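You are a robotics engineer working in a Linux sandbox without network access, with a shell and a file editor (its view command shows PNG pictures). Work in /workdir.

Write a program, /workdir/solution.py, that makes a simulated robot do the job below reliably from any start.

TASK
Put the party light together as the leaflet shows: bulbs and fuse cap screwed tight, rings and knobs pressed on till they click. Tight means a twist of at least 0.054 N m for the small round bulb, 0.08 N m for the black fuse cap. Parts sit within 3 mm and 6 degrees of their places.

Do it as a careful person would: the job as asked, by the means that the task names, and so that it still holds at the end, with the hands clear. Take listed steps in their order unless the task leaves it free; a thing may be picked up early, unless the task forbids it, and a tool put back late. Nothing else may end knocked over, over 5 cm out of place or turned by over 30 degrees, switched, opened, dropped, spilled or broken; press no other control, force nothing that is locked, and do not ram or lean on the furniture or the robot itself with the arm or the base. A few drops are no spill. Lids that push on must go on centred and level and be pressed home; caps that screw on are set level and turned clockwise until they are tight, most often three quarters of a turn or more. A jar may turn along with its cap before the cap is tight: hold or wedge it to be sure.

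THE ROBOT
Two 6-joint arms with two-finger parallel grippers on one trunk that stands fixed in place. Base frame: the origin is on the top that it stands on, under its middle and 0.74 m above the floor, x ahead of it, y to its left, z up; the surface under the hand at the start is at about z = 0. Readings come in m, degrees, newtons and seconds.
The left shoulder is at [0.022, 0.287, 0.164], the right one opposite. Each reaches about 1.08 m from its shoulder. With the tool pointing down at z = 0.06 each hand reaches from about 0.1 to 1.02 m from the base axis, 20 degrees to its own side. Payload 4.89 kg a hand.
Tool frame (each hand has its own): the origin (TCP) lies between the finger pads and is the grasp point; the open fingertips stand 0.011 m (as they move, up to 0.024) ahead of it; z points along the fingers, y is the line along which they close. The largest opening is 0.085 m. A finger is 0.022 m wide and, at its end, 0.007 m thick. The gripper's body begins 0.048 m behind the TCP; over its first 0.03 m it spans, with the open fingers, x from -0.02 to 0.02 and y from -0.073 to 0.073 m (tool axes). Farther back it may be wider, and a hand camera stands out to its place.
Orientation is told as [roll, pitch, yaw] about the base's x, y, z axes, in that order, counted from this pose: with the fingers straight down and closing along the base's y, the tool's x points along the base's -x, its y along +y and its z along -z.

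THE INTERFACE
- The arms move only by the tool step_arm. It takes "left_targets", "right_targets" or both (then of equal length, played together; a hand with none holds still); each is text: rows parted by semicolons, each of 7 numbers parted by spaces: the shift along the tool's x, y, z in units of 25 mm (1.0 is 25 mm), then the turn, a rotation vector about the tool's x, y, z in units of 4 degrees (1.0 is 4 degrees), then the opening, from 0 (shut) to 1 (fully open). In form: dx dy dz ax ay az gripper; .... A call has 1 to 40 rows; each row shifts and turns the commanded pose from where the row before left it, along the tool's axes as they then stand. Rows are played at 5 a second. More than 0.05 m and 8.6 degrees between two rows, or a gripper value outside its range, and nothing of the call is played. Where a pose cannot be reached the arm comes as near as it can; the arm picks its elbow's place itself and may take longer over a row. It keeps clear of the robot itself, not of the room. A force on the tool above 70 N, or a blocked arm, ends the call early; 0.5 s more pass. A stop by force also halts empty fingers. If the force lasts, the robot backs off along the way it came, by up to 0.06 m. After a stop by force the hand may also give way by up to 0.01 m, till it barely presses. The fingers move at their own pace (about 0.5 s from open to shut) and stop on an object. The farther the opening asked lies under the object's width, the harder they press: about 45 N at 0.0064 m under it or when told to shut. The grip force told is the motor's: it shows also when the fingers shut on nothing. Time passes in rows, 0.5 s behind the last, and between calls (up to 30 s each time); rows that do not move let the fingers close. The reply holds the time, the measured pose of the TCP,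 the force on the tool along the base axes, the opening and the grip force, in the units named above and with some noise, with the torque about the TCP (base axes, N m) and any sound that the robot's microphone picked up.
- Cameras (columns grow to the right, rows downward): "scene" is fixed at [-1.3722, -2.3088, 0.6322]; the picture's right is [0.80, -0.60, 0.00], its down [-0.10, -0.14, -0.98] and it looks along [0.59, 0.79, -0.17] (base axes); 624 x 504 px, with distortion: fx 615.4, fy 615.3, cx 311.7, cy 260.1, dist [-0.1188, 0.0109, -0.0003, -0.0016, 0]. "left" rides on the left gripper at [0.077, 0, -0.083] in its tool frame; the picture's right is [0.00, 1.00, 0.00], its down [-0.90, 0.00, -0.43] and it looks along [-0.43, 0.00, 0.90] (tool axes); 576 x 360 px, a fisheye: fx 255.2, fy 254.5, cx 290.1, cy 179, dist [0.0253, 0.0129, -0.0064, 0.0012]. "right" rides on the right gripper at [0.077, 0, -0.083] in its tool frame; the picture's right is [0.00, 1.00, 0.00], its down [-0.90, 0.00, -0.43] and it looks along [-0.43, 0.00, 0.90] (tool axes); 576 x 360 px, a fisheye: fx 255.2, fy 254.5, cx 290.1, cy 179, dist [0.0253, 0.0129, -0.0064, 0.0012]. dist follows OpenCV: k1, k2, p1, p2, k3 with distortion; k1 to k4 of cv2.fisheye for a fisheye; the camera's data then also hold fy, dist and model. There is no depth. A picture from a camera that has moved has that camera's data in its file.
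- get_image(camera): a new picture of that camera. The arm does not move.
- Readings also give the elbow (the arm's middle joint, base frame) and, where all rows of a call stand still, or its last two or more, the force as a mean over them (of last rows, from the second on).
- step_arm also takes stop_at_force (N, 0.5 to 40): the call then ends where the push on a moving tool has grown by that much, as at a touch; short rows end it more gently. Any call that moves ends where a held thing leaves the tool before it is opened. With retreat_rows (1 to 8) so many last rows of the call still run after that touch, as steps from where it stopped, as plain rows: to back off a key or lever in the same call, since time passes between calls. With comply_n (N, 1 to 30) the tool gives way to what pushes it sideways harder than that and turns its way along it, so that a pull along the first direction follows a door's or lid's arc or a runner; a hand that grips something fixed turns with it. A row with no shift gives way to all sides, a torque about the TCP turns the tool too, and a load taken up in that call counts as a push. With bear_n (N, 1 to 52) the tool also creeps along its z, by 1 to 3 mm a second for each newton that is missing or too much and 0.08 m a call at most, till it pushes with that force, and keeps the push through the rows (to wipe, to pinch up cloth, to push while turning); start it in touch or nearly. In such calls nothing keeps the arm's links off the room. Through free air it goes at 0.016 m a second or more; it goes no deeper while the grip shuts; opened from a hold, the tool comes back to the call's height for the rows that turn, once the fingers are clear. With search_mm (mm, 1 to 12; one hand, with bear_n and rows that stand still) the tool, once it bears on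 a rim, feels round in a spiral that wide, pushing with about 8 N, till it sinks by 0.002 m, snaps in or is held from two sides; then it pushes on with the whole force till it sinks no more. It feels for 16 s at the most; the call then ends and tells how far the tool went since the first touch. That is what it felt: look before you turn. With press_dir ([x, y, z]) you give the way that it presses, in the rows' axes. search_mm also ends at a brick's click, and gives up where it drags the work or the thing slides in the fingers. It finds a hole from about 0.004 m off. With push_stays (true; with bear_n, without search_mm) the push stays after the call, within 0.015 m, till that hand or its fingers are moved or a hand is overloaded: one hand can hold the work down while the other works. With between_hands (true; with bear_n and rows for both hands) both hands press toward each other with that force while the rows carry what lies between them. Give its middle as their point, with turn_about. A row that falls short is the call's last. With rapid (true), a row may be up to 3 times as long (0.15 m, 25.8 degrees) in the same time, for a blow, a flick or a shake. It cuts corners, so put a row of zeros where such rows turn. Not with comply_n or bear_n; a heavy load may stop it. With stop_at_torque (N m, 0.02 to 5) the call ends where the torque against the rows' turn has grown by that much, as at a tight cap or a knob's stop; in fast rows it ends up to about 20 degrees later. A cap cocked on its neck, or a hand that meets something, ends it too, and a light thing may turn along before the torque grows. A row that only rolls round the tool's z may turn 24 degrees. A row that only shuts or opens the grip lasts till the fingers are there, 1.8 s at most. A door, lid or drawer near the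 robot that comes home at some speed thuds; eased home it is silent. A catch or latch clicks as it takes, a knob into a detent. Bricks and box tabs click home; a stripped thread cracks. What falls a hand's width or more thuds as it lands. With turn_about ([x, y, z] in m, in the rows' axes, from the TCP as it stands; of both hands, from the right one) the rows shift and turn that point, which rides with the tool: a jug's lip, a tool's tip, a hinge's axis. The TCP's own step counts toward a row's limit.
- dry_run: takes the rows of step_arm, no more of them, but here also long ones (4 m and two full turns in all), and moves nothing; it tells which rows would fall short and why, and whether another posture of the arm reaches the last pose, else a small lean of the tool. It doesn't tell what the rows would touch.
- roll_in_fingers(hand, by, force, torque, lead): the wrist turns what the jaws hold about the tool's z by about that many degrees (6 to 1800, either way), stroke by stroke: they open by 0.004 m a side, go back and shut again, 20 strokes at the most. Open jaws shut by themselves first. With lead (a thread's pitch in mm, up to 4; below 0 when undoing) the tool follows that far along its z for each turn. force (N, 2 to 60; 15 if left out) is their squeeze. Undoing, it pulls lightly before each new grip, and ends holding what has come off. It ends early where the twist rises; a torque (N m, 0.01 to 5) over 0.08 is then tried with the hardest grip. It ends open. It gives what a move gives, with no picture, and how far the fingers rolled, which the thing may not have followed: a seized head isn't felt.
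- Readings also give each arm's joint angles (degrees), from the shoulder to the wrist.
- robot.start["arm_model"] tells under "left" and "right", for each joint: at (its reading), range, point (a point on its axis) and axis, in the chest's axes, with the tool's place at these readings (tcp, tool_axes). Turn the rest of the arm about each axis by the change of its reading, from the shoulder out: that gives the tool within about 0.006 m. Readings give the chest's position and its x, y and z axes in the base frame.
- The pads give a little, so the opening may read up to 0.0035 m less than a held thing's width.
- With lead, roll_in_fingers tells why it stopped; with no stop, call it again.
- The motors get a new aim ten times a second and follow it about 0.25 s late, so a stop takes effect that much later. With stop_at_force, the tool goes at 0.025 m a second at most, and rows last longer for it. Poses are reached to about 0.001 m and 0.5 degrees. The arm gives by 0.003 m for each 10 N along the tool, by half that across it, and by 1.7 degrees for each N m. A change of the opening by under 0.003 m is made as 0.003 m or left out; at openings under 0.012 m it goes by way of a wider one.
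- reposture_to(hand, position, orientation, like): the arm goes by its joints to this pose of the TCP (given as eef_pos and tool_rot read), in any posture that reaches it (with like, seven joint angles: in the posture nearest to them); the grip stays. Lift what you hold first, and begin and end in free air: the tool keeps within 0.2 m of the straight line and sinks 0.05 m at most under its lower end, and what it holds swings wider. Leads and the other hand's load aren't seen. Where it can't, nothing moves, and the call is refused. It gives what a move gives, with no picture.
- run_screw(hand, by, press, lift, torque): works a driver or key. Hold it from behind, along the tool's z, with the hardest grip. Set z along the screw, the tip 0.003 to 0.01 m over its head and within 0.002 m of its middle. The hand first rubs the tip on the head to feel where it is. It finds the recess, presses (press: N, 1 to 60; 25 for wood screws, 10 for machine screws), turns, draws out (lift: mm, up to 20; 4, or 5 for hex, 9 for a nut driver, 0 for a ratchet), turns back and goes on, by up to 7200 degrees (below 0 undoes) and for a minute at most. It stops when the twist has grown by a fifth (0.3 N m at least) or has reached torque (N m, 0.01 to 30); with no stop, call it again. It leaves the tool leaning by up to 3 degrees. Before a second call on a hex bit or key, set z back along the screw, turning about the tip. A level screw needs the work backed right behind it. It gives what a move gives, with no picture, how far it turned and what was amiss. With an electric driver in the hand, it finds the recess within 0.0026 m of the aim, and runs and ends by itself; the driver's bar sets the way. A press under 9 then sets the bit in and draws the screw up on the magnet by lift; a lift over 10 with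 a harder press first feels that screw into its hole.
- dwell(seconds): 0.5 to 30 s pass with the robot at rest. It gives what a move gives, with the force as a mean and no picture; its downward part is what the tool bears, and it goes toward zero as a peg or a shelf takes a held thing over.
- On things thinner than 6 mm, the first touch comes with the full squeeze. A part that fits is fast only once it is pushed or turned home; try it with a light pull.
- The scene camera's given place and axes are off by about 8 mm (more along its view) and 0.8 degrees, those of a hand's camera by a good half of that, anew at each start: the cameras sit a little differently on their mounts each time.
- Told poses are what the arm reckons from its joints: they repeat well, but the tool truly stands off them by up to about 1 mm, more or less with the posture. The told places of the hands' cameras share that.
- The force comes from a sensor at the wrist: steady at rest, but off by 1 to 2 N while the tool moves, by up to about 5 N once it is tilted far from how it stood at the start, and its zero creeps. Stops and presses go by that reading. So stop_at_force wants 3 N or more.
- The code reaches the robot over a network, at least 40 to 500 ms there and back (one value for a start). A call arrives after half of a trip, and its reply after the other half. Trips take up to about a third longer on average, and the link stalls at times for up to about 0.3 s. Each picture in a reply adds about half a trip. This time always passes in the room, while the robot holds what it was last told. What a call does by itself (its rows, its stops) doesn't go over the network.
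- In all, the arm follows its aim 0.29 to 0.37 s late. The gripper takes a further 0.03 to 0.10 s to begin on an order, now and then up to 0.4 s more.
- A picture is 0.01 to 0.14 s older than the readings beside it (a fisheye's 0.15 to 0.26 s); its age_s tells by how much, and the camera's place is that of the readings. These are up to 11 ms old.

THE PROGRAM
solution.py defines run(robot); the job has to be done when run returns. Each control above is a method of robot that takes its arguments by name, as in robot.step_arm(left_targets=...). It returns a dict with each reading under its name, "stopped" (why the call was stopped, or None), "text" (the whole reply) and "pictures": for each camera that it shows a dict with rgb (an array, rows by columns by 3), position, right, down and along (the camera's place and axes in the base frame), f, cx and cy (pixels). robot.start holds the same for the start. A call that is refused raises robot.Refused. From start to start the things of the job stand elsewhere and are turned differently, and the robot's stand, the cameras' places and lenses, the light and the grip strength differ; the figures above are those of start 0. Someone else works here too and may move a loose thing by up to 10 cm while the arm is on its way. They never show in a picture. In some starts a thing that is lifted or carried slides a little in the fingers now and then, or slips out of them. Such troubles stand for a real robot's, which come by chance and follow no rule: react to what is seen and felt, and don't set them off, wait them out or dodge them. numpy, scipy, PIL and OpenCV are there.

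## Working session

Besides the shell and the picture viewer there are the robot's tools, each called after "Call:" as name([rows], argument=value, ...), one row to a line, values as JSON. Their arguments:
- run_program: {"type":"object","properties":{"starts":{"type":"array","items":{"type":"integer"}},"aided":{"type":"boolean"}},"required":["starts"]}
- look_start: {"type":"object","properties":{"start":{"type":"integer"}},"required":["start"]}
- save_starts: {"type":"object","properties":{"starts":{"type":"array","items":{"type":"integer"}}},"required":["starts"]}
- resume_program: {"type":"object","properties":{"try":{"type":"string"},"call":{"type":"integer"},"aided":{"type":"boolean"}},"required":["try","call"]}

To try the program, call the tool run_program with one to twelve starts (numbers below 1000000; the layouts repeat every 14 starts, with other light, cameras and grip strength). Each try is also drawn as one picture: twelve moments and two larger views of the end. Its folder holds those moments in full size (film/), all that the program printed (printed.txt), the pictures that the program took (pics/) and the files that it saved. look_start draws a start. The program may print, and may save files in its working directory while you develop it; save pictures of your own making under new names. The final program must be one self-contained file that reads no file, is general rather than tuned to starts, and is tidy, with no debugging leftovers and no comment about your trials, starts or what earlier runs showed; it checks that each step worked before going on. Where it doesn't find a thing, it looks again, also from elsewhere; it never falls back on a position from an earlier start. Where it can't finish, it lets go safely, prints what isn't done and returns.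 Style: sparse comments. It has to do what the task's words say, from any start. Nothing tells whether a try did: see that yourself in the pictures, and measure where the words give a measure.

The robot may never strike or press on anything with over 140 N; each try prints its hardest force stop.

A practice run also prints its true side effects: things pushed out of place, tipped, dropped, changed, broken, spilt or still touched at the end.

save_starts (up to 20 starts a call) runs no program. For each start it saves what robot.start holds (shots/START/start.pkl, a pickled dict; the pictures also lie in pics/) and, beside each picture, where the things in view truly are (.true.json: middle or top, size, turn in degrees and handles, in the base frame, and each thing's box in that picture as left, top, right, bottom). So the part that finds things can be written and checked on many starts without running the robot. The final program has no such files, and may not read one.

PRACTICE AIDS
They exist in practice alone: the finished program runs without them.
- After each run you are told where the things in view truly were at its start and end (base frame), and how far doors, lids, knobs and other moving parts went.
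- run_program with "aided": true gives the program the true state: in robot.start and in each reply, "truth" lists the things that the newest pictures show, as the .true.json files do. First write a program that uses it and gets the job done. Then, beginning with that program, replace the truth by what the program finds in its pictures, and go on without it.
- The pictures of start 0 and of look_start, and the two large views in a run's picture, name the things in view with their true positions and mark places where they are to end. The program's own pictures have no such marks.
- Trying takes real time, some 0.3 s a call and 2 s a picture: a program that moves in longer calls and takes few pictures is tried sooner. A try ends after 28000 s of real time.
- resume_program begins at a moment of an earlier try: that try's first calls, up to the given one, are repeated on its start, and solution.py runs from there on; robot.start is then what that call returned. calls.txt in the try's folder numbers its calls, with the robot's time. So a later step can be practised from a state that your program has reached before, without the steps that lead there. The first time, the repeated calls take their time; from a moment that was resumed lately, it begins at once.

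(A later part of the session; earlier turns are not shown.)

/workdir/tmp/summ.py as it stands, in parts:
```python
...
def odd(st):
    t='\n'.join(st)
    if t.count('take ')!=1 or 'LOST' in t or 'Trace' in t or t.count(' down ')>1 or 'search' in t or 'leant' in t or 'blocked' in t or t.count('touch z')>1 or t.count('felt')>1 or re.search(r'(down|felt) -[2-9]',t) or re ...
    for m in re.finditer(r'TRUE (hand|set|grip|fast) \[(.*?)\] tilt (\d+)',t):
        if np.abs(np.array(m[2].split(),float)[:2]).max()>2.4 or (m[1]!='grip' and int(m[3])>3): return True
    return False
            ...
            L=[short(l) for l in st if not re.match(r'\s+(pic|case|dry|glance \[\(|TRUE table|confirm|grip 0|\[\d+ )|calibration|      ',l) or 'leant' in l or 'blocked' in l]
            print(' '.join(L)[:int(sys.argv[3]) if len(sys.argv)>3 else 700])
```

Call:
run_program(starts=[147,148,149,150,151,152,153,157,160])

```text
start 147: the program ran to its end; ended at 2098 s after 895 calls; force stops 0; side effects: none; picture: runs/031_start147/film.png
truly, at the start (base frame, m): party light case middle [0.281, 0.017, 0.039], turned 169.0 degrees; lamp reflector middle [0.195, 0.396, 0.007], turned 150.0 degrees; red lamp dome middle [0.365, 0.329, 0.026], turned 118.0 degrees; lamp reflector middle [0.186, 0.47, 0.007], turned -55.0 degrees; yellow lamp dome middle [0.374, 0.224, 0.026], turned 62.0 degrees; lamp reflector middle [0.217, 0.173, 0.007], turned 107.0 degrees; green lamp dome middle [0.427, 0.436, 0.026], turned 92.0 degrees; lamp reflector middle [0.445, 0.373, 0.007], turned -174.0 degrees; blue lamp dome middle [0.291, 0.225, 0.026], turned 20.0 degrees; cartridge fuse middle [0.223, -0.341, 0.021], turned -90.0 degrees; small round bulb middle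 [0.351, -0.499, 0.01], turned -112.0 degrees; chrome dome ring middle [0.508, -0.26, 0.007], turned -101.0 degrees; small round bulb middle [0.31, -0.173, 0.01], turned -51.0 degrees; chrome dome ring middle [0.249, -0.439, 0.007], turned -24.0 degrees; small round bulb middle [0.39, -0.385, 0.01], turned 2.0 degrees; chrome dome ring middle [0.034, -0.095, 0.007], turned 166.0 degrees
truly, at the end (base frame, m): party light case middle [0.281, 0.016, 0.039], turned 169.0 degrees; red lamp dome middle [0.405, -0.036, 0.09], turned -15.0 degrees; yellow lamp dome middle [0.318, -0.019, 0.09], turned 135.0 degrees; green lamp dome middle [0.232, -0.002, 0.09], turned -13.0 degrees; blue lamp dome middle [0.146, 0.014, 0.09], turned 155.0 degrees; cartridge fuse middle [0.16, 0.086, 0.074], turned -150.0 degrees; chrome dome ring middle [0.405, -0.035, 0.065], turned -131.0 degrees; chrome dome ring middle [0.232, -0.002, 0.065], turned 97.0 degrees; chrome dome ring middle [0.146, 0.014, 0.065], turned -90.0 degrees; chrome dome ring middle [0.319, -0.019, 0.065], turned -115.0 degrees; cream control knob middle [0.348, 0.05, 0.069], turned 143.0 degrees; cream control knob middle [0.419, 0.037, 0.069], turned -126.0 degrees; black fuse cap middle [0.16, 0.086, 0.084], turned -103.0 degrees; insulating tape middle [0.6, -0.49, 0.01], turned -90.0 degrees; dish soap middle [0.65, -0.38, 0.113], turned -102.0 degrees
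left 0 sim 2098.1 real 2647

start 148: the program ran to its end; ended at 1501 s after 618 calls; force stops 0; side effects: none; picture: runs/031_start148/film.png
truly, at the start (base frame, m): party light case middle [0.288, -0.012, 0.039], turned -92.0 degrees; lamp reflector middle [0.399, 0.306, 0.007], turned -175.0 degrees; red lamp dome middle [0.399, 0.474, 0.026], turned 86.0 degrees; lamp reflector middle [0.266, 0.304, 0.007], turned 178.0 degrees; yellow lamp dome middle [0.019, 0.151, 0.026], turned -148.0 degrees; lamp reflector middle [0.306, 0.224, 0.007], turned -150.0 degrees; green lamp dome middle [0.215, 0.411, 0.026], turned 98.0 degrees; lamp reflector middle [0.155, 0.089, 0.007], turned 123.0 degrees; blue lamp dome middle [0.434, 0.014, 0.026], turned -166.0 degrees; cartridge fuse middle [0.183, -0.446, 0.021], turned -81.0 degrees; small round bulb middle [0.384, -0.432, 0.01], turned -175.0 degrees; chrome dome ring middle [0.307, -0.266, 0.007], turned -91.0 degrees; small round bulb middle [0.272, -0.436, 0.01], turned 51.0 degrees; chrome dome ring middle [0.503, -0.286, 0.007], turned -80.0 degrees; small round bulb middle [0.137, -0.029, 0.01], turned -10.0 degrees; chrome dome ring middle [0.41, -0.26, 0.007], turned -82.0 degrees
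truly, at the end (base frame, m): party light case middle [0.288, -0.012, 0.039], turned -92.0 degrees; lamp reflector middle [0.314, -0.057, 0.071], turned 124.0 degrees; red lamp dome middle [0.321, 0.119, 0.09], turned -175.0 degrees; yellow lamp dome middle [0.317, 0.031, 0.09], turned -118.0 degrees; green lamp dome middle [0.315, -0.056, 0.09], turned -67.0 degrees; lamp reflector middle [0.311, -0.145, 0.071], turned 92.0 degrees; blue lamp dome middle [0.312, -0.145, 0.09], turned 179.0 degrees; chrome dome ring middle [0.314, -0.057, 0.065], turned 180.0 degrees; chrome dome ring middle [0.32, 0.119, 0.065], turned 40.0 degrees; small round bulb middle [0.311, -0.145, 0.085], turned -20.0 degrees; chrome dome ring middle [0.317, 0.031, 0.065], turned -37.0 degrees; small round bulb middle [0.314, -0.057, 0.085], turned 80.0 degrees; cream control knob middle [0.247, 0.122, 0.069], turned 150.0 degrees; cream control knob middle [0.244, 0.05, 0.069], turned 37.0 degrees; black fuse cap middle [0.238, -0.142, 0.084], turned 150.0 degrees; insulating tape middle [0.6, -0.54, 0.01], turned -90.0 degrees
left 0 sim 1500.7 real 2131

start 149: the program ran to its end; ended at 1640 s after 689 calls; force stops 0; side effects: none; picture: runs/031_start149/film.png
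truly, at the start (base frame, m): party light case middle [0.305, 0.14, 0.039], turned -90.0 degrees; lamp reflector middle [0.294, 0.515, 0.007], turned -39.0 degrees; red lamp dome middle [0.422, 0.6, 0.026], turned 69.0 degrees; lamp reflector middle [0.428, 0.461, 0.007], turned 104.0 degrees; yellow lamp dome middle [0.333, 0.408, 0.026], turned -70.0 degrees; lamp reflector middle [0.112, 0.232, 0.007], turned -29.0 degrees; green lamp dome middle [0.131, 0.578, 0.026], turned -80.0 degrees; lamp reflector middle [0.17, 0.385, 0.007], turned 73.0 degrees; blue lamp dome middle [0.442, 0.277, 0.026], turned 95.0 degrees; cartridge fuse middle [0.216, -0.309, 0.021], turned -91.0 degrees; chrome dome ring middle [0.585, -0.135, 0.007], turned 73.0 degrees; small round bulb middle [0.335, -0.27, 0.01], turned 148.0 degrees; chrome dome ring middle [0.452, -0.129, 0.007], turned -122.0 degrees; chrome dome ring middle [0.328, -0.125, 0.007], turned -154.0 degrees; small round bulb middle [0.403, -0.24, 0.01], turned 70.0 degrees; chrome dome ring middle [0.496, -0.321, 0.007], turned -112.0 degrees
truly, at the end (base frame, m): party light case middle [0.305, 0.14, 0.039], turned -90.0 degrees; red lamp dome middle [0.333, 0.272, 0.09], turned 84.0 degrees; yellow lamp dome middle [0.333, 0.184, 0.09], turned -114.0 degrees; green lamp dome middle [0.332, 0.097, 0.09], turned 57.0 degrees; blue lamp dome middle [0.332, 0.009, 0.09], turned 5.0 degrees; cartridge fuse middle [0.259, 0.008, 0.074], turned -91.0 degrees; chrome dome ring middle [0.332, 0.272, 0.065], turned 118.0 degrees; chrome dome ring middle [0.332, 0.096, 0.065], turned 178.0 degrees; chrome dome ring middle [0.332, 0.008, 0.065], turned -139.0 degrees; chrome dome ring middle [0.332, 0.184,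 0.065], turned -71.0 degrees; cream control knob middle [0.259, 0.272, 0.069], turned 54.0 degrees; cream control knob middle [0.259, 0.2, 0.069], turned -34.0 degrees; black fuse cap middle [0.259, 0.008, 0.084], turned -110.0 degrees; insulating tape middle [0.6, -0.39, 0.01], turned -90.0 degrees
left 0 sim 1639.5 real 2263

start 150: the program ran to its end; ended at 2136 s after 838 calls; force stops 0; side effects: none; picture: runs/031_start150/film.png
truly, at the start (base frame, m): party light case middle [0.316, 0.11, 0.039], turned -91.0 degrees; lamp reflector middle [0.072, 0.207, 0.007], turned -97.0 degrees; red lamp dome middle [0.23, 0.464, 0.026], turned 47.0 degrees; lamp reflector middle [0.219, 0.363, 0.007], turned -112.0 degrees; lamp reflector middle [0.337, 0.363, 0.007], turned 70.0 degrees; green lamp dome middle [0.411, 0.504, 0.026], turned 60.0 degrees; lamp reflector middle [0.239, 0.537, 0.007], turned 86.0 degrees; blue lamp dome middle [0.461, 0.118, 0.026], turned -40.0 degrees; cartridge fuse middle [0.225, -0.34, 0.021], turned -90.0 degrees; small round bulb middle [0.289, -0.27, 0.01], turned 80.0 degrees; chrome dome ring middle [0.146, 0.12, 0.007], turned -91.0 degrees; small round bulb middle [0.315, -0.362, 0.01], turned 43.0 degrees; chrome dome ring middle [0.52, -0.177, 0.007], turned 11.0 degrees; chrome dome ring middle [0.308, -0.146, 0.007], turned 100.0 degrees; small round bulb middle [0.115, -0.038, 0.01], turned 110.0 degrees; chrome dome ring middle [0.428, -0.142, 0.007], turned 132.0 degrees
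truly, at the end (base frame, m): party light case middle [0.316, 0.11, 0.039], turned -91.0 degrees; red lamp dome middle [0.347, 0.241, 0.09], turned -59.0 degrees; yellow lamp dome middle [0.345, 0.152, 0.09], turned 50.0 degrees; green lamp dome middle [0.343, 0.066, 0.09], turned 0.0 degrees; blue lamp dome middle [0.341, -0.023, 0.09], turned 50.0 degrees; chrome dome ring middle [0.345, 0.153, 0.065], turned -2.0 degrees; chrome dome ring middle [0.347, 0.241, 0.065], turned 56.0 degrees; chrome dome ring middle [0.34, -0.023, 0.065], turned 100.0 degrees; chrome dome ring middle [0.342, 0.065, 0.065], turned 87.0 degrees; cream control knob middle [0.272, 0.171, 0.069], turned -152.0 degrees; black fuse cap middle [0.267, -0.021, 0.084], turned 34.0 degrees; wire basket middle [0.6, 0.53, 0.075], turned -86.0 degrees
left 0 sim 2135.6 real 2675

start 151: the program ran to its end; ended at 1626 s after 641 calls; force stops 0; side effects: none; picture: runs/031_start151/film.png
truly, at the start (base frame, m): party light case middle [0.305, 0.04, 0.039], turned -90.0 degrees; lamp reflector middle [0.46, 0.058, 0.007], turned -103.0 degrees; red lamp dome middle [0.324, 0.492, 0.026], turned 80.0 degrees; lamp reflector middle [0.032, 0.281, 0.007], turned -35.0 degrees; yellow lamp dome middle [0.408, 0.344, 0.026], turned 171.0 degrees; lamp reflector middle [0.207, 0.485, 0.007], turned 9.0 degrees; green lamp dome middle [0.458, 0.153, 0.026], turned -120.0 degrees; lamp reflector middle [0.451, 0.257, 0.007], turned 102.0 degrees; blue lamp dome middle [0.14, 0.273, 0.026], turned 43.0 degrees; cartridge fuse middle [0.218, -0.381, 0.021], turned -88.0 degrees; small round bulb middle [0.501, -0.336, 0.01], turned 10.0 degrees; chrome dome ring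 middle [0.146, 0.006, 0.007], turned -127.0 degrees; small round bulb middle [0.391, -0.331, 0.01], turned 52.0 degrees; chrome dome ring middle [0.305, -0.227, 0.007], turned -54.0 degrees; small round bulb middle [0.497, -0.4, 0.01], turned -56.0 degrees; chrome dome ring middle [0.406, -0.235, 0.007], turned 151.0 degrees
truly, at the end (base frame, m): party light case middle [0.305, 0.04, 0.039], turned -90.0 degrees; lamp reflector middle [0.332, -0.092, 0.071], turned -179.0 degrees; red lamp dome middle [0.333, 0.172, 0.09], turned 80.0 degrees; yellow lamp dome middle [0.333, 0.084, 0.09], turned 126.0 degrees; green lamp dome middle [0.332, -0.003, 0.09], turned 179.0 degrees; blue lamp dome middle [0.332, -0.092, 0.09], turned -61.0 degrees; cartridge fuse middle [0.259, -0.092, 0.074], turned 152.0 degrees; chrome dome ring middle [0.333, 0.172, 0.065], turned -54.0 degrees; chrome dome ring middle [0.332, 0.084, 0.065], turned -27.0 degrees; chrome dome ring middle [0.332, -0.004, 0.065], turned 106.0 degrees; small round bulb middle [0.331, -0.092, 0.085], turned 45.0 degrees; chrome dome ring middle [0.331, -0.092, 0.065], turned 103.0 degrees; cream control knob middle [0.26, 0.172, 0.069], turned 106.0 degrees; cream control knob middle [0.259, 0.1, 0.069], turned 100.0 degrees; black fuse cap middle [0.258, -0.092, 0.084], turned 139.0 degrees; insulating tape middle [0.6, -0.49, 0.01], turned -90.0 degrees
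left 0 sim 1626.3 real 2271

start 152: the program ran to its end; ended at 1572 s after 712 calls; force stops 0; side effects: none; picture: runs/031_start152/film.png
truly, at the start (base frame, m): party light case middle [0.296, 0.047, 0.039], turned -91.0 degrees; lamp reflector middle [0.339, 0.361, 0.007], turned 163.0 degrees; red lamp dome middle [0.273, 0.451, 0.026], turned -89.0 degrees; yellow lamp dome middle [0.467, 0.208, 0.026], turned -92.0 degrees; lamp reflector middle [0.193, 0.397, 0.007], turned 155.0 degrees; green lamp dome middle [0.174, 0.52, 0.026], turned 137.0 degrees; lamp reflector middle [0.154, 0.09, 0.007], turned -84.0 degrees; blue lamp dome middle [0.431, 0.468, 0.026], turned 12.0 degrees; small round bulb middle [0.452, -0.008, 0.01], turned 88.0 degrees; chrome dome ring middle [0.361, -0.25, 0.007], turned -17.0 degrees; small round bulb middle [0.53, -0.326, 0.01], turned 5.0 degrees; chrome dome ring middle [0.448, -0.512, 0.007], turned -100.0 degrees; small round bulb middle [0.118, 0.026, 0.01], turned 14.0 degrees; chrome dome ring middle [0.496, -0.234, 0.007], turned 139.0 degrees; chrome dome ring middle [0.411, -0.334, 0.007], turned 179.0 degrees; cream control knob middle [0.15, -0.2, 0.009], turned -27.0 degrees
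truly, at the end (base frame, m): party light case middle [0.295, 0.048, 0.039], turned -91.0 degrees; red lamp dome middle [0.326, 0.179, 0.09], turned -72.0 degrees; yellow lamp dome middle [0.323, 0.091, 0.09], turned -59.0 degrees; green lamp dome middle [0.321, 0.003, 0.09], turned -43.0 degrees; blue lamp dome middle [0.319, -0.084, 0.09], turned -66.0 degrees; cartridge fuse middle [0.246, -0.083, 0.074], turned 103.0 degrees; chrome dome ring middle [0.325, 0.179, 0.065], turned 28.0 degrees; chrome dome ring middle [0.323, 0.091, 0.065], turned -11.0 degrees; chrome dome ring middle [0.319, -0.085, 0.065], turned 161.0 degrees; chrome dome ring middle [0.321, 0.003, 0.065], turned 149.0 degrees; cream control knob middle [0.252, 0.181, 0.069], turned -73.0 degrees; cream control knob middle [0.25, 0.109, 0.069], turned -146.0 degrees; black fuse cap middle [0.246, -0.083, 0.084], turned 79.0 degrees; insulating tape middle [0.6, -0.49, 0.01], turned -90.0 degrees; dish soap middle [0.65, -0.38, 0.113], turned -102.0 degrees
left 0 sim 1571.6 real 2258

start 153: the program ran to its end; ended at 1941 s after 717 calls; force stops 0; side effects: none; picture: runs/031_start153/film.png
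truly, at the start (base frame, m): party light case middle [0.305, 0.14, 0.039], turned -90.0 degrees; lamp reflector middle [0.294, 0.393, 0.007], turned -156.0 degrees; red lamp dome middle [0.149, 0.256, 0.026], turned 106.0 degrees; lamp reflector middle [0.176, 0.167, 0.007], turned -56.0 degrees; yellow lamp dome middle [0.372, 0.56, 0.026], turned 19.0 degrees; green lamp dome middle [0.305, 0.643, 0.026], turned -94.0 degrees; lamp reflector middle [0.388, 0.452, 0.007], turned 78.0 degrees; blue lamp dome middle [0.408, 0.372, 0.026], turned 150.0 degrees; cartridge fuse middle [0.278, -0.311, 0.021], turned -80.0 degrees; small round bulb middle [0.126, -0.192, 0.01], turned -142.0 degrees; chrome dome ring middle [0.519, -0.279, 0.007], turned -25.0 degrees; small round bulb middle [0.06, -0.099, 0.01], turned -72.0 degrees; chrome dome ring middle [0.377, -0.172, 0.007], turned -84.0 degrees; small round bulb middle [0.145, -0.039, 0.01], turned 135.0 degrees; chrome dome ring middle [0.149, 0.071, 0.007], turned -132.0 degrees; small round bulb middle [0.349, -0.267, 0.01], turned -147.0 degrees
truly, at the end (base frame, m): party light case middle [0.305, 0.14, 0.039], turned -90.0 degrees; red lamp dome middle [0.333, 0.271, 0.09], turned 105.0 degrees; yellow lamp dome middle [0.333, 0.183, 0.09], turned 3.0 degrees; green lamp dome middle [0.332, 0.096, 0.09], turned 115.0 degrees; blue lamp dome middle [0.332, 0.007, 0.09], turned 89.0 degrees; chrome dome ring middle [0.332, 0.183, 0.065], turned -82.0 degrees; chrome dome ring middle [0.333, 0.271, 0.065], turned -41.0 degrees; chrome dome ring middle [0.331, 0.007, 0.065], turned -117.0 degrees; chrome dome ring middle [0.332, 0.095, 0.065], turned -178.0 degrees; cream control knob middle [0.259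, 0.2, 0.069], turned 122.0 degrees; cream control knob middle [0.26, 0.272, 0.069], turned 19.0 degrees; black fuse cap middle [0.258, 0.008, 0.084], turned 169.0 degrees
left 0 sim 1941.0 real 2530

start 157: the program ran to its end; ended at 1587 s after 671 calls; force stops 0; side effects: none; picture: runs/031_start157/film.png
truly, at the start (base frame, m): party light case middle [0.328, 0.051, 0.039], turned -90.0 degrees; lamp reflector middle [0.235, 0.463, 0.007], turned -43.0 degrees; red lamp dome middle [0.178, 0.338, 0.026], turned 72.0 degrees; lamp reflector middle [0.144, 0.145, 0.007], turned 175.0 degrees; yellow lamp dome middle [0.35, 0.446, 0.026], turned -107.0 degrees; lamp reflector middle [0.163, 0.528, 0.007], turned -27.0 degrees; green lamp dome middle [0.056, 0.115, 0.026], turned -14.0 degrees; lamp reflector middle [0.291, 0.34, 0.007], turned -75.0 degrees; blue lamp dome middle [0.425, 0.315, 0.026], turned -101.0 degrees; cartridge fuse middle [0.218, -0.403, 0.021], turned -89.0 degrees; small round bulb middle [0.12, -0.065, 0.01], turned 77.0 degrees; chrome dome ring middle [0.446, -0.302, 0.007], turned -125.0 degrees; small round bulb middle [0.211, 0.155, 0.01], turned -37.0 degrees; chrome dome ring middle [0.271, -0.496, 0.007], turned -67.0 degrees; small round bulb middle [0.195, 0.04, 0.01], turned 108.0 degrees; chrome dome ring middle [0.389, -0.199, 0.007], turned -176.0 degrees
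truly, at the end (base frame, m): party light case middle [0.329, 0.052, 0.039], turned -89.0 degrees; red lamp dome middle [0.355, 0.184, 0.09], turned 28.0 degrees; yellow lamp dome middle [0.356, 0.096, 0.09], turned -107.0 degrees; green lamp dome middle [0.357, 0.008, 0.09], turned -45.0 degrees; blue lamp dome middle [0.358, -0.08, 0.09], turned -162.0 degrees; chrome dome ring middle [0.357, -0.08, 0.065], turned -93.0 degrees; chrome dome ring middle [0.355, 0.184, 0.065], turned 23.0 degrees; chrome dome ring middle [0.356, 0.008, 0.065], turned 97.0 degrees; chrome dome ring middle [0.355, 0.096, 0.065], turned -104.0 degrees; cream control knob middle [0.282, 0.183, 0.069], turned -132.0 degrees; cream control knob middle [0.282, 0.111, 0.069], turned 173.0 degrees; black fuse cap middle [0.284, -0.081, 0.084], turned -64.0 degrees; wire basket middle [0.6, 0.48, 0.075], turned -86.0 degrees; insulating tape middle [0.6, -0.49, 0.01], turned -90.0 degrees; dish soap middle [0.65, -0.38, 0.113], turned -102.0 degrees; bulb block middle [0.216, -0.303, 0.008], turned -89.0 degrees
left 0 sim 1587.3 real 2209

start 160: the program ran to its end; ended at 1678 s after 742 calls; force stops 0; side effects: none; picture: runs/031_start160/film.png
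truly, at the start (base frame, m): party light case middle [0.305, 0.14, 0.039], turned -90.0 degrees; lamp reflector middle [0.18, 0.184, 0.007], turned -155.0 degrees; red lamp dome middle [0.357, 0.407, 0.026], turned -106.0 degrees; yellow lamp dome middle [0.425, 0.506, 0.026], turned 27.0 degrees; lamp reflector middle [0.177, 0.109, 0.007], turned -65.0 degrees; green lamp dome middle [0.185, 0.508, 0.026], turned 95.0 degrees; lamp reflector middle [0.177, 0.423, 0.007], turned -144.0 degrees; blue lamp dome middle [0.326, 0.582, 0.026], turned 12.0 degrees; cartridge fuse middle [0.244, -0.279, 0.021], turned -104.0 degrees; small round bulb middle [0.178, 0.033, 0.01], turned -45.0 degrees; chrome dome ring middle [0.447, 0.082, 0.007], turned 114.0 degrees; small round bulb middle [0.374, -0.155, 0.01], turned -108.0 degrees; chrome dome ring middle [0.383, -0.225, 0.007], turned -79.0 degrees; small round bulb middle [0.473, -0.207, 0.01], turned 135.0 degrees; chrome dome ring middle [0.444, -0.123, 0.007], turned 15.0 degrees; small round bulb middle [0.16, -0.32, 0.01], turned -121.0 degrees
truly, at the end (base frame, m): party light case middle [0.294, 0.149, 0.039], turned -92.0 degrees; red lamp dome middle [0.326, 0.279, 0.09], turned -90.0 degrees; yellow lamp dome middle [0.323, 0.192, 0.09], turned 23.0 degrees; green lamp dome middle [0.32, 0.105, 0.09], turned 50.0 degrees; blue lamp dome middle [0.317, 0.017, 0.09], turned -94.0 degrees; chrome dome ring middle [0.326, 0.28, 0.065], turned -155.0 degrees; black fuse cap middle [0.243, 0.019, 0.084], turned -145.0 degrees; insulating tape middle [0.6, -0.39, 0.01], turned -90.0 degrees
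left 0 sim 1677.7 real 2254
```

```bash
cd /workdir/tmp && python3 - <<'E'
import re
s=open('summ.py').read()
s=s.replace("or t.count('felt')>1","or t.count('felt')>1 or 'SWUNG' in t or t.count('seen [')>1 or 'no way' in t or re.search(r'case \\[[^\\]]*[^.\\d]([3-9]|\\d\\d)\\.[^\\]]* \\S+ +\\S+ *\\]',t)")
s=s.replace("if t.count('take ')!=1 or","if t.count('take ')!=1+('bulb' in st[0] and t.count('lay down')==1) or")
s=s.replace("            print(' '.join(L)[:","            L=[re.sub(r'search \\w+ at .*','S',l) for l in L]\n            print(' '.join(L).replace('S S','SS').replace('S S','SS')[:")
open('summ.py','w').write(s)
E
python3 summ.py 031 . 520; grep -n "   case\|^==" ../runs/031_start160/notes.txt | awk -F'[][]' '/==/{s=$0} /case/{split($2,a," "); if (a[1]^2+a[2]^2>4) print s, $0}' | cut -c1-140
```

```text
# 031_start147
== bulb red t=324.3 call 136 take bulb [0.344 -0.497 0.012] right (180, 0) lay down at [0.45 -0.45 0.031] axis [-0.49 0.84 0.22] tool [-0. 0. -1.] take bulb [0.45 -0.45 0.012] right (0, 40) seat (-30,) down 0.6 seen [-0.1 0.9] 0.53 rolled 1060.0 None z 47.2 rolled 8.0 T z 47.4
== bulb green t=639.6 call 211 SS take bulb [0.032 -0.203 0.012] left (0, 40) seat (-120,) down 2.2 felt -0.3 seen [-0.6 0.3] 0.64 rolled 1040.0 None z 48.0 rolled 28.0 T z 47.5
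== bulb blue t=807.3 call 248 SSSSSSSSSSSSSSSSSS take bulb [0.39 -0.393 0.012] right (0, 40) seat (-165,) down 0.4 seen [-0.8 -2.2] 0.02 seen [0.4 0.8] 0.62 rolled 1066.0 T z 47.3
== dome red t=1167.7 call 337 take red dome [0.365 0.329 0.] left (15, 0) seat (-30,) down 15.1 felt 14.8 felt 14.8 down 14.8 felt 14.9 felt 14.8 lay down at [0.33 -0.15 0.035] axis [0. 0. 1.] tool [0. 0. -1.] recognised red dome [0.33 -0.149 0.026] [0. 0. 1.] 0.76 take red dome [0.33 -0.149 0.] right (30, 0) seat (-30,) down -0.0 seen [-0.2 0.1] 0.65
# 031_start148
== reflector blue t=243.3 call 112 take reflector [0.153 0.09 0.] left (-15, 0) glance [] take reflector [0.124 0.135 0.] left (-15, 0) seat (-45,) down 10.9 felt 0.1 seen [-1.4 -1.1] 0.60
# 031_start149
== reflector blue t=270.1 call 118 take reflector [0.171 0.385 0.] right (165, -15) SWUNG 0 [2. -2. -3.] lay down at [0.39 -0.345 0.033] axis [-0. -0. 1.] tool [-0. -0.26 -0.97] recognised reflector [0.39 -0.348 0.007] [0. 0. 1.] 0.48 take reflector [0.39 -0.348 0.] right (105, 0) seat (-45,) down 11.1 felt 0.1 seen [-0.5 -1.2] 0.60
== bulb yellow t=502.9 call 190 take bulb [0.069 0.086 0.012] left (0, 0) lay down at [0.15 -0.05 0.031] axis [-0.48 -0.85 0.22] tool [0. 0. -1.] take bulb [0.15 -0.05 0.012] left (0, 40) seat (15,) down 3.3 felt 0.3 seen [-0.9 -0.1] 0.64 rolled 1100.0 None z 47.2 rolled 20.0 T z 48.3
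# 031_start150
== reflector red t=156.0 call 57 take reflector [0.219 0.363 0.] right (-165, 0) glance [] take reflector [0.073 0.208 0.] right (165, 0) seat (75,) down 0.1 seen [0.2 -0.1] 0.62
== dome blue t=1153.8 call 318 take blue dome [0.461 0.118 0.] left (-45, 0) take blue dome [0.461 0.117 0.] left (-165, 25) seat (-75,) down 13.2 felt 0.1 seen [1. -2.4] 0.83
== cap None t=1574.2 call 475 take cap [0.309 -0.422 0.] right (15, 12) seat (30,) down 1.0 seen [-0.6 -0.3] 0.38 rolled 1050.0 None z 44.3 rolled 9.0 T z 44.1
== knob None t=1709.5 call 502 take knob [0.174 -0.443 0.] left (-180, -25) take knob [0.383 -0.373 0.] right (-15, 0) seat (-45,) down 8.3 felt -0.0 seen [-1. 0.5] 0.74 touch z 45.1 press 30 True z 43.9
== knob None t=1849.8 call 548 no way to knob [0.1741559 -0.44173864 0.] SSSSS take knob [0.174 -0.443 0.] left (-180, -25) take knob [0.174 -0.442 0.] right (0, 40) seat (-150,) down 8.6 felt 0.2 seen [0.7 -0.2] 0.60 touch z 45.1 press 30 True z 43.8
# 031_start151
== reflector red t=132.3 call 56 take reflector [0.032 0.282 0.] right (105, 0) glance [] take reflector [-0.02 0.324 0.] right (60, -15) seat (45,) down 12.2 felt -0.1 seen [-0.8 -0.4] 0.75
# 031_start152
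== bulb red t=292.3 call 135 take bulb [0.09 -0.291 0.012] left (0, -15) lay down at [0.149 -0.267 0.031] axis [0.47 -0.85 0.22] tool [0.13 -0.23 -0.97] take bulb [0.15 -0.27 0.012] left (15, 40) seat (45,) down 4.2 felt -0.1 seen [-2.1 -0.6] 0.70 rolled 1082.0 T z 46.3
== bulb blue t=695.5 call 235 take bulb [0.457 -0.008 0.012] right (0, 0) lay down at [0.43 -0.17 0.03] axis [0.85 -0.48 0.22] tool [0. -0. -1.] take bulb [0.43 -0.17 0.012] right (0, 40) seat (-45,) down 3.4 felt 0.6 seen [-0.9 0.4] 0.65 rolled 1050.0 None z 47.8 rolled 86.0 T z 47.7
# 031_start153
== reflector blue t=268.7 call 112 S take reflector [0.176 0.168 0.] left (-15, 0) seat (-45,) down 0.2 seen [-0.3 -0.6] 0.64
== ring red t=1068.0 call 326 take ring [0.377 -0.173 0.] right (15, 0) seat (60,) down -4.3 down -4.2 lay down at [0.15 0.19 0.022] axis [0. -0. 1.] tool [0. -0. -1.] recognised ring [0.151 0.19 0.006] [0. 0. 1.] 0.63 take ring [0.151 0.19 0.] right (45, 0) seat (45,) down -0.1 seen [-0.5 0.4] 0.48 touch z 35.1 press 30 True z 34.1
# 031_start157
== bulb yellow t=442.1 call 163 take bulb [0.2 0.039 0.012] right (0, 0) lay down at [0.15 0.05 0.03] axis [0.85 0.47 0.22] tool [-0. -0. -1.] take bulb [0.15 0.05 0.012] right (0, 40) seat (30,) down 3.2 felt -0.5 seen [-2.1 -0.9] 0.73 rolled 1050.0 None z 48.1 rolled 9.0 T z 48.0
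== dome red t=846.4 call 265 take red dome [0.178 0.338 0.] right (105, 0) take red dome [0.177 0.338 0.] right (120, 0) seat (75,) down 0.2 seen [-0.7 0.5] 0.67
== ring red t=1046.6 call 353 take ring [0.388 -0.2 0.] right (45, 0) glance [] take ring [0.269 -0.496 0.] right (-15, 12) seat (75,) down -0.2 seen [-0.8 0.] 0.52 touch z 34.4 press 30 True z 33.1
# 031_start160
== reflector red t=125.8 call 58 take reflector [0.178 0.424 0.] right (150, -25) take reflector [0.067 0.304 0.] right (105, -15) seat (75,) down 11.3 felt 0.0 seen [-1.1 -1.4] 0.74
== bulb green t=613.5 call 207 take bulb [0.152 -0.317 0.012] left (195, 25) lay down at [0.153 -0.272 0.03] axis [-0.94 0.25 0.22] tool [-0.39 0.11 -0.91] take bulb [0.15 -0.27 0.012] left (0, 40) seat (-45,) down 4.3 felt -7.2 seen [-2.2 -1.4] 0.23 seen [-1. 0.2] 0.67 rolled 1050.0 None z 48.5 rolled 8.0 T z 48.9
== bulb blue t=828.0 call 260 take bulb [0.477 -0.203 0.012] right (0, 0) lay down at [0.49 -0.23 0.031] axis [0. 0.97 0.22] tool [0. 0.01 -1.] take bulb [0.49 -0.23 0.012] right (0, 40) seat (-45,) down 0.7 seen [-0.6 -0.5] 0.62 rolled 1050.0 None z 47.8 rolled 18.0 T z 47.7
== cap None t=1435.8 call 515 take cap [0.103 -0.202 0.] right (45, 12) seat (30,) down 0.8 seen [0.1 0.] 0.39 rolled 1050.0 None z 44.1 rolled 18.0 T z 44.1
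173:== bulb green t=613.5 call 207 234:   case [-0.4  3.1 -0.  15.7] 0.16
173:== bulb green t=613.5 call 207 235:   case [-11.2   9.7  -0.  -29. ] 0.98
```

```bash
cd /workdir; ls; ls src; wc -l src/*.py solution.py; cat src/build.sh
```

```text
pics
runs
shots
solution.py
src
src_old
start0
tmp
arm.py
build.sh
case.py
dbg.py
find.py
job.py
kin.py
lab.py
parts.py
plan.py
space.py
view.py
world.py
x0.py
x1.py
   178 src/arm.py
   116 src/case.py
    65 src/dbg.py
   232 src/find.py
   550 src/job.py
   126 src/kin.py
    34 src/lab.py
   160 src/parts.py
   127 src/plan.py
    51 src/space.py
   168 src/view.py
   135 src/world.py
    31 src/x0.py
    13 src/x1.py
  1908 solution.py
  3894 total
#!/bin/bash
cd /workdir/src
F="kin.py view.py case.py parts.py find.py space.py arm.py world.py plan.py job.py"
if [ "$1" = final ]; then cat $F | grep -v '#D$' > ../solution.py; else cat $F dbg.py "$@" > ../solution.py; fi
python3 -m pyflakes ../solution.py 2>/dev/null; python3 -c "import ast;ast.parse(open('/workdir/solution.py').read())"
```

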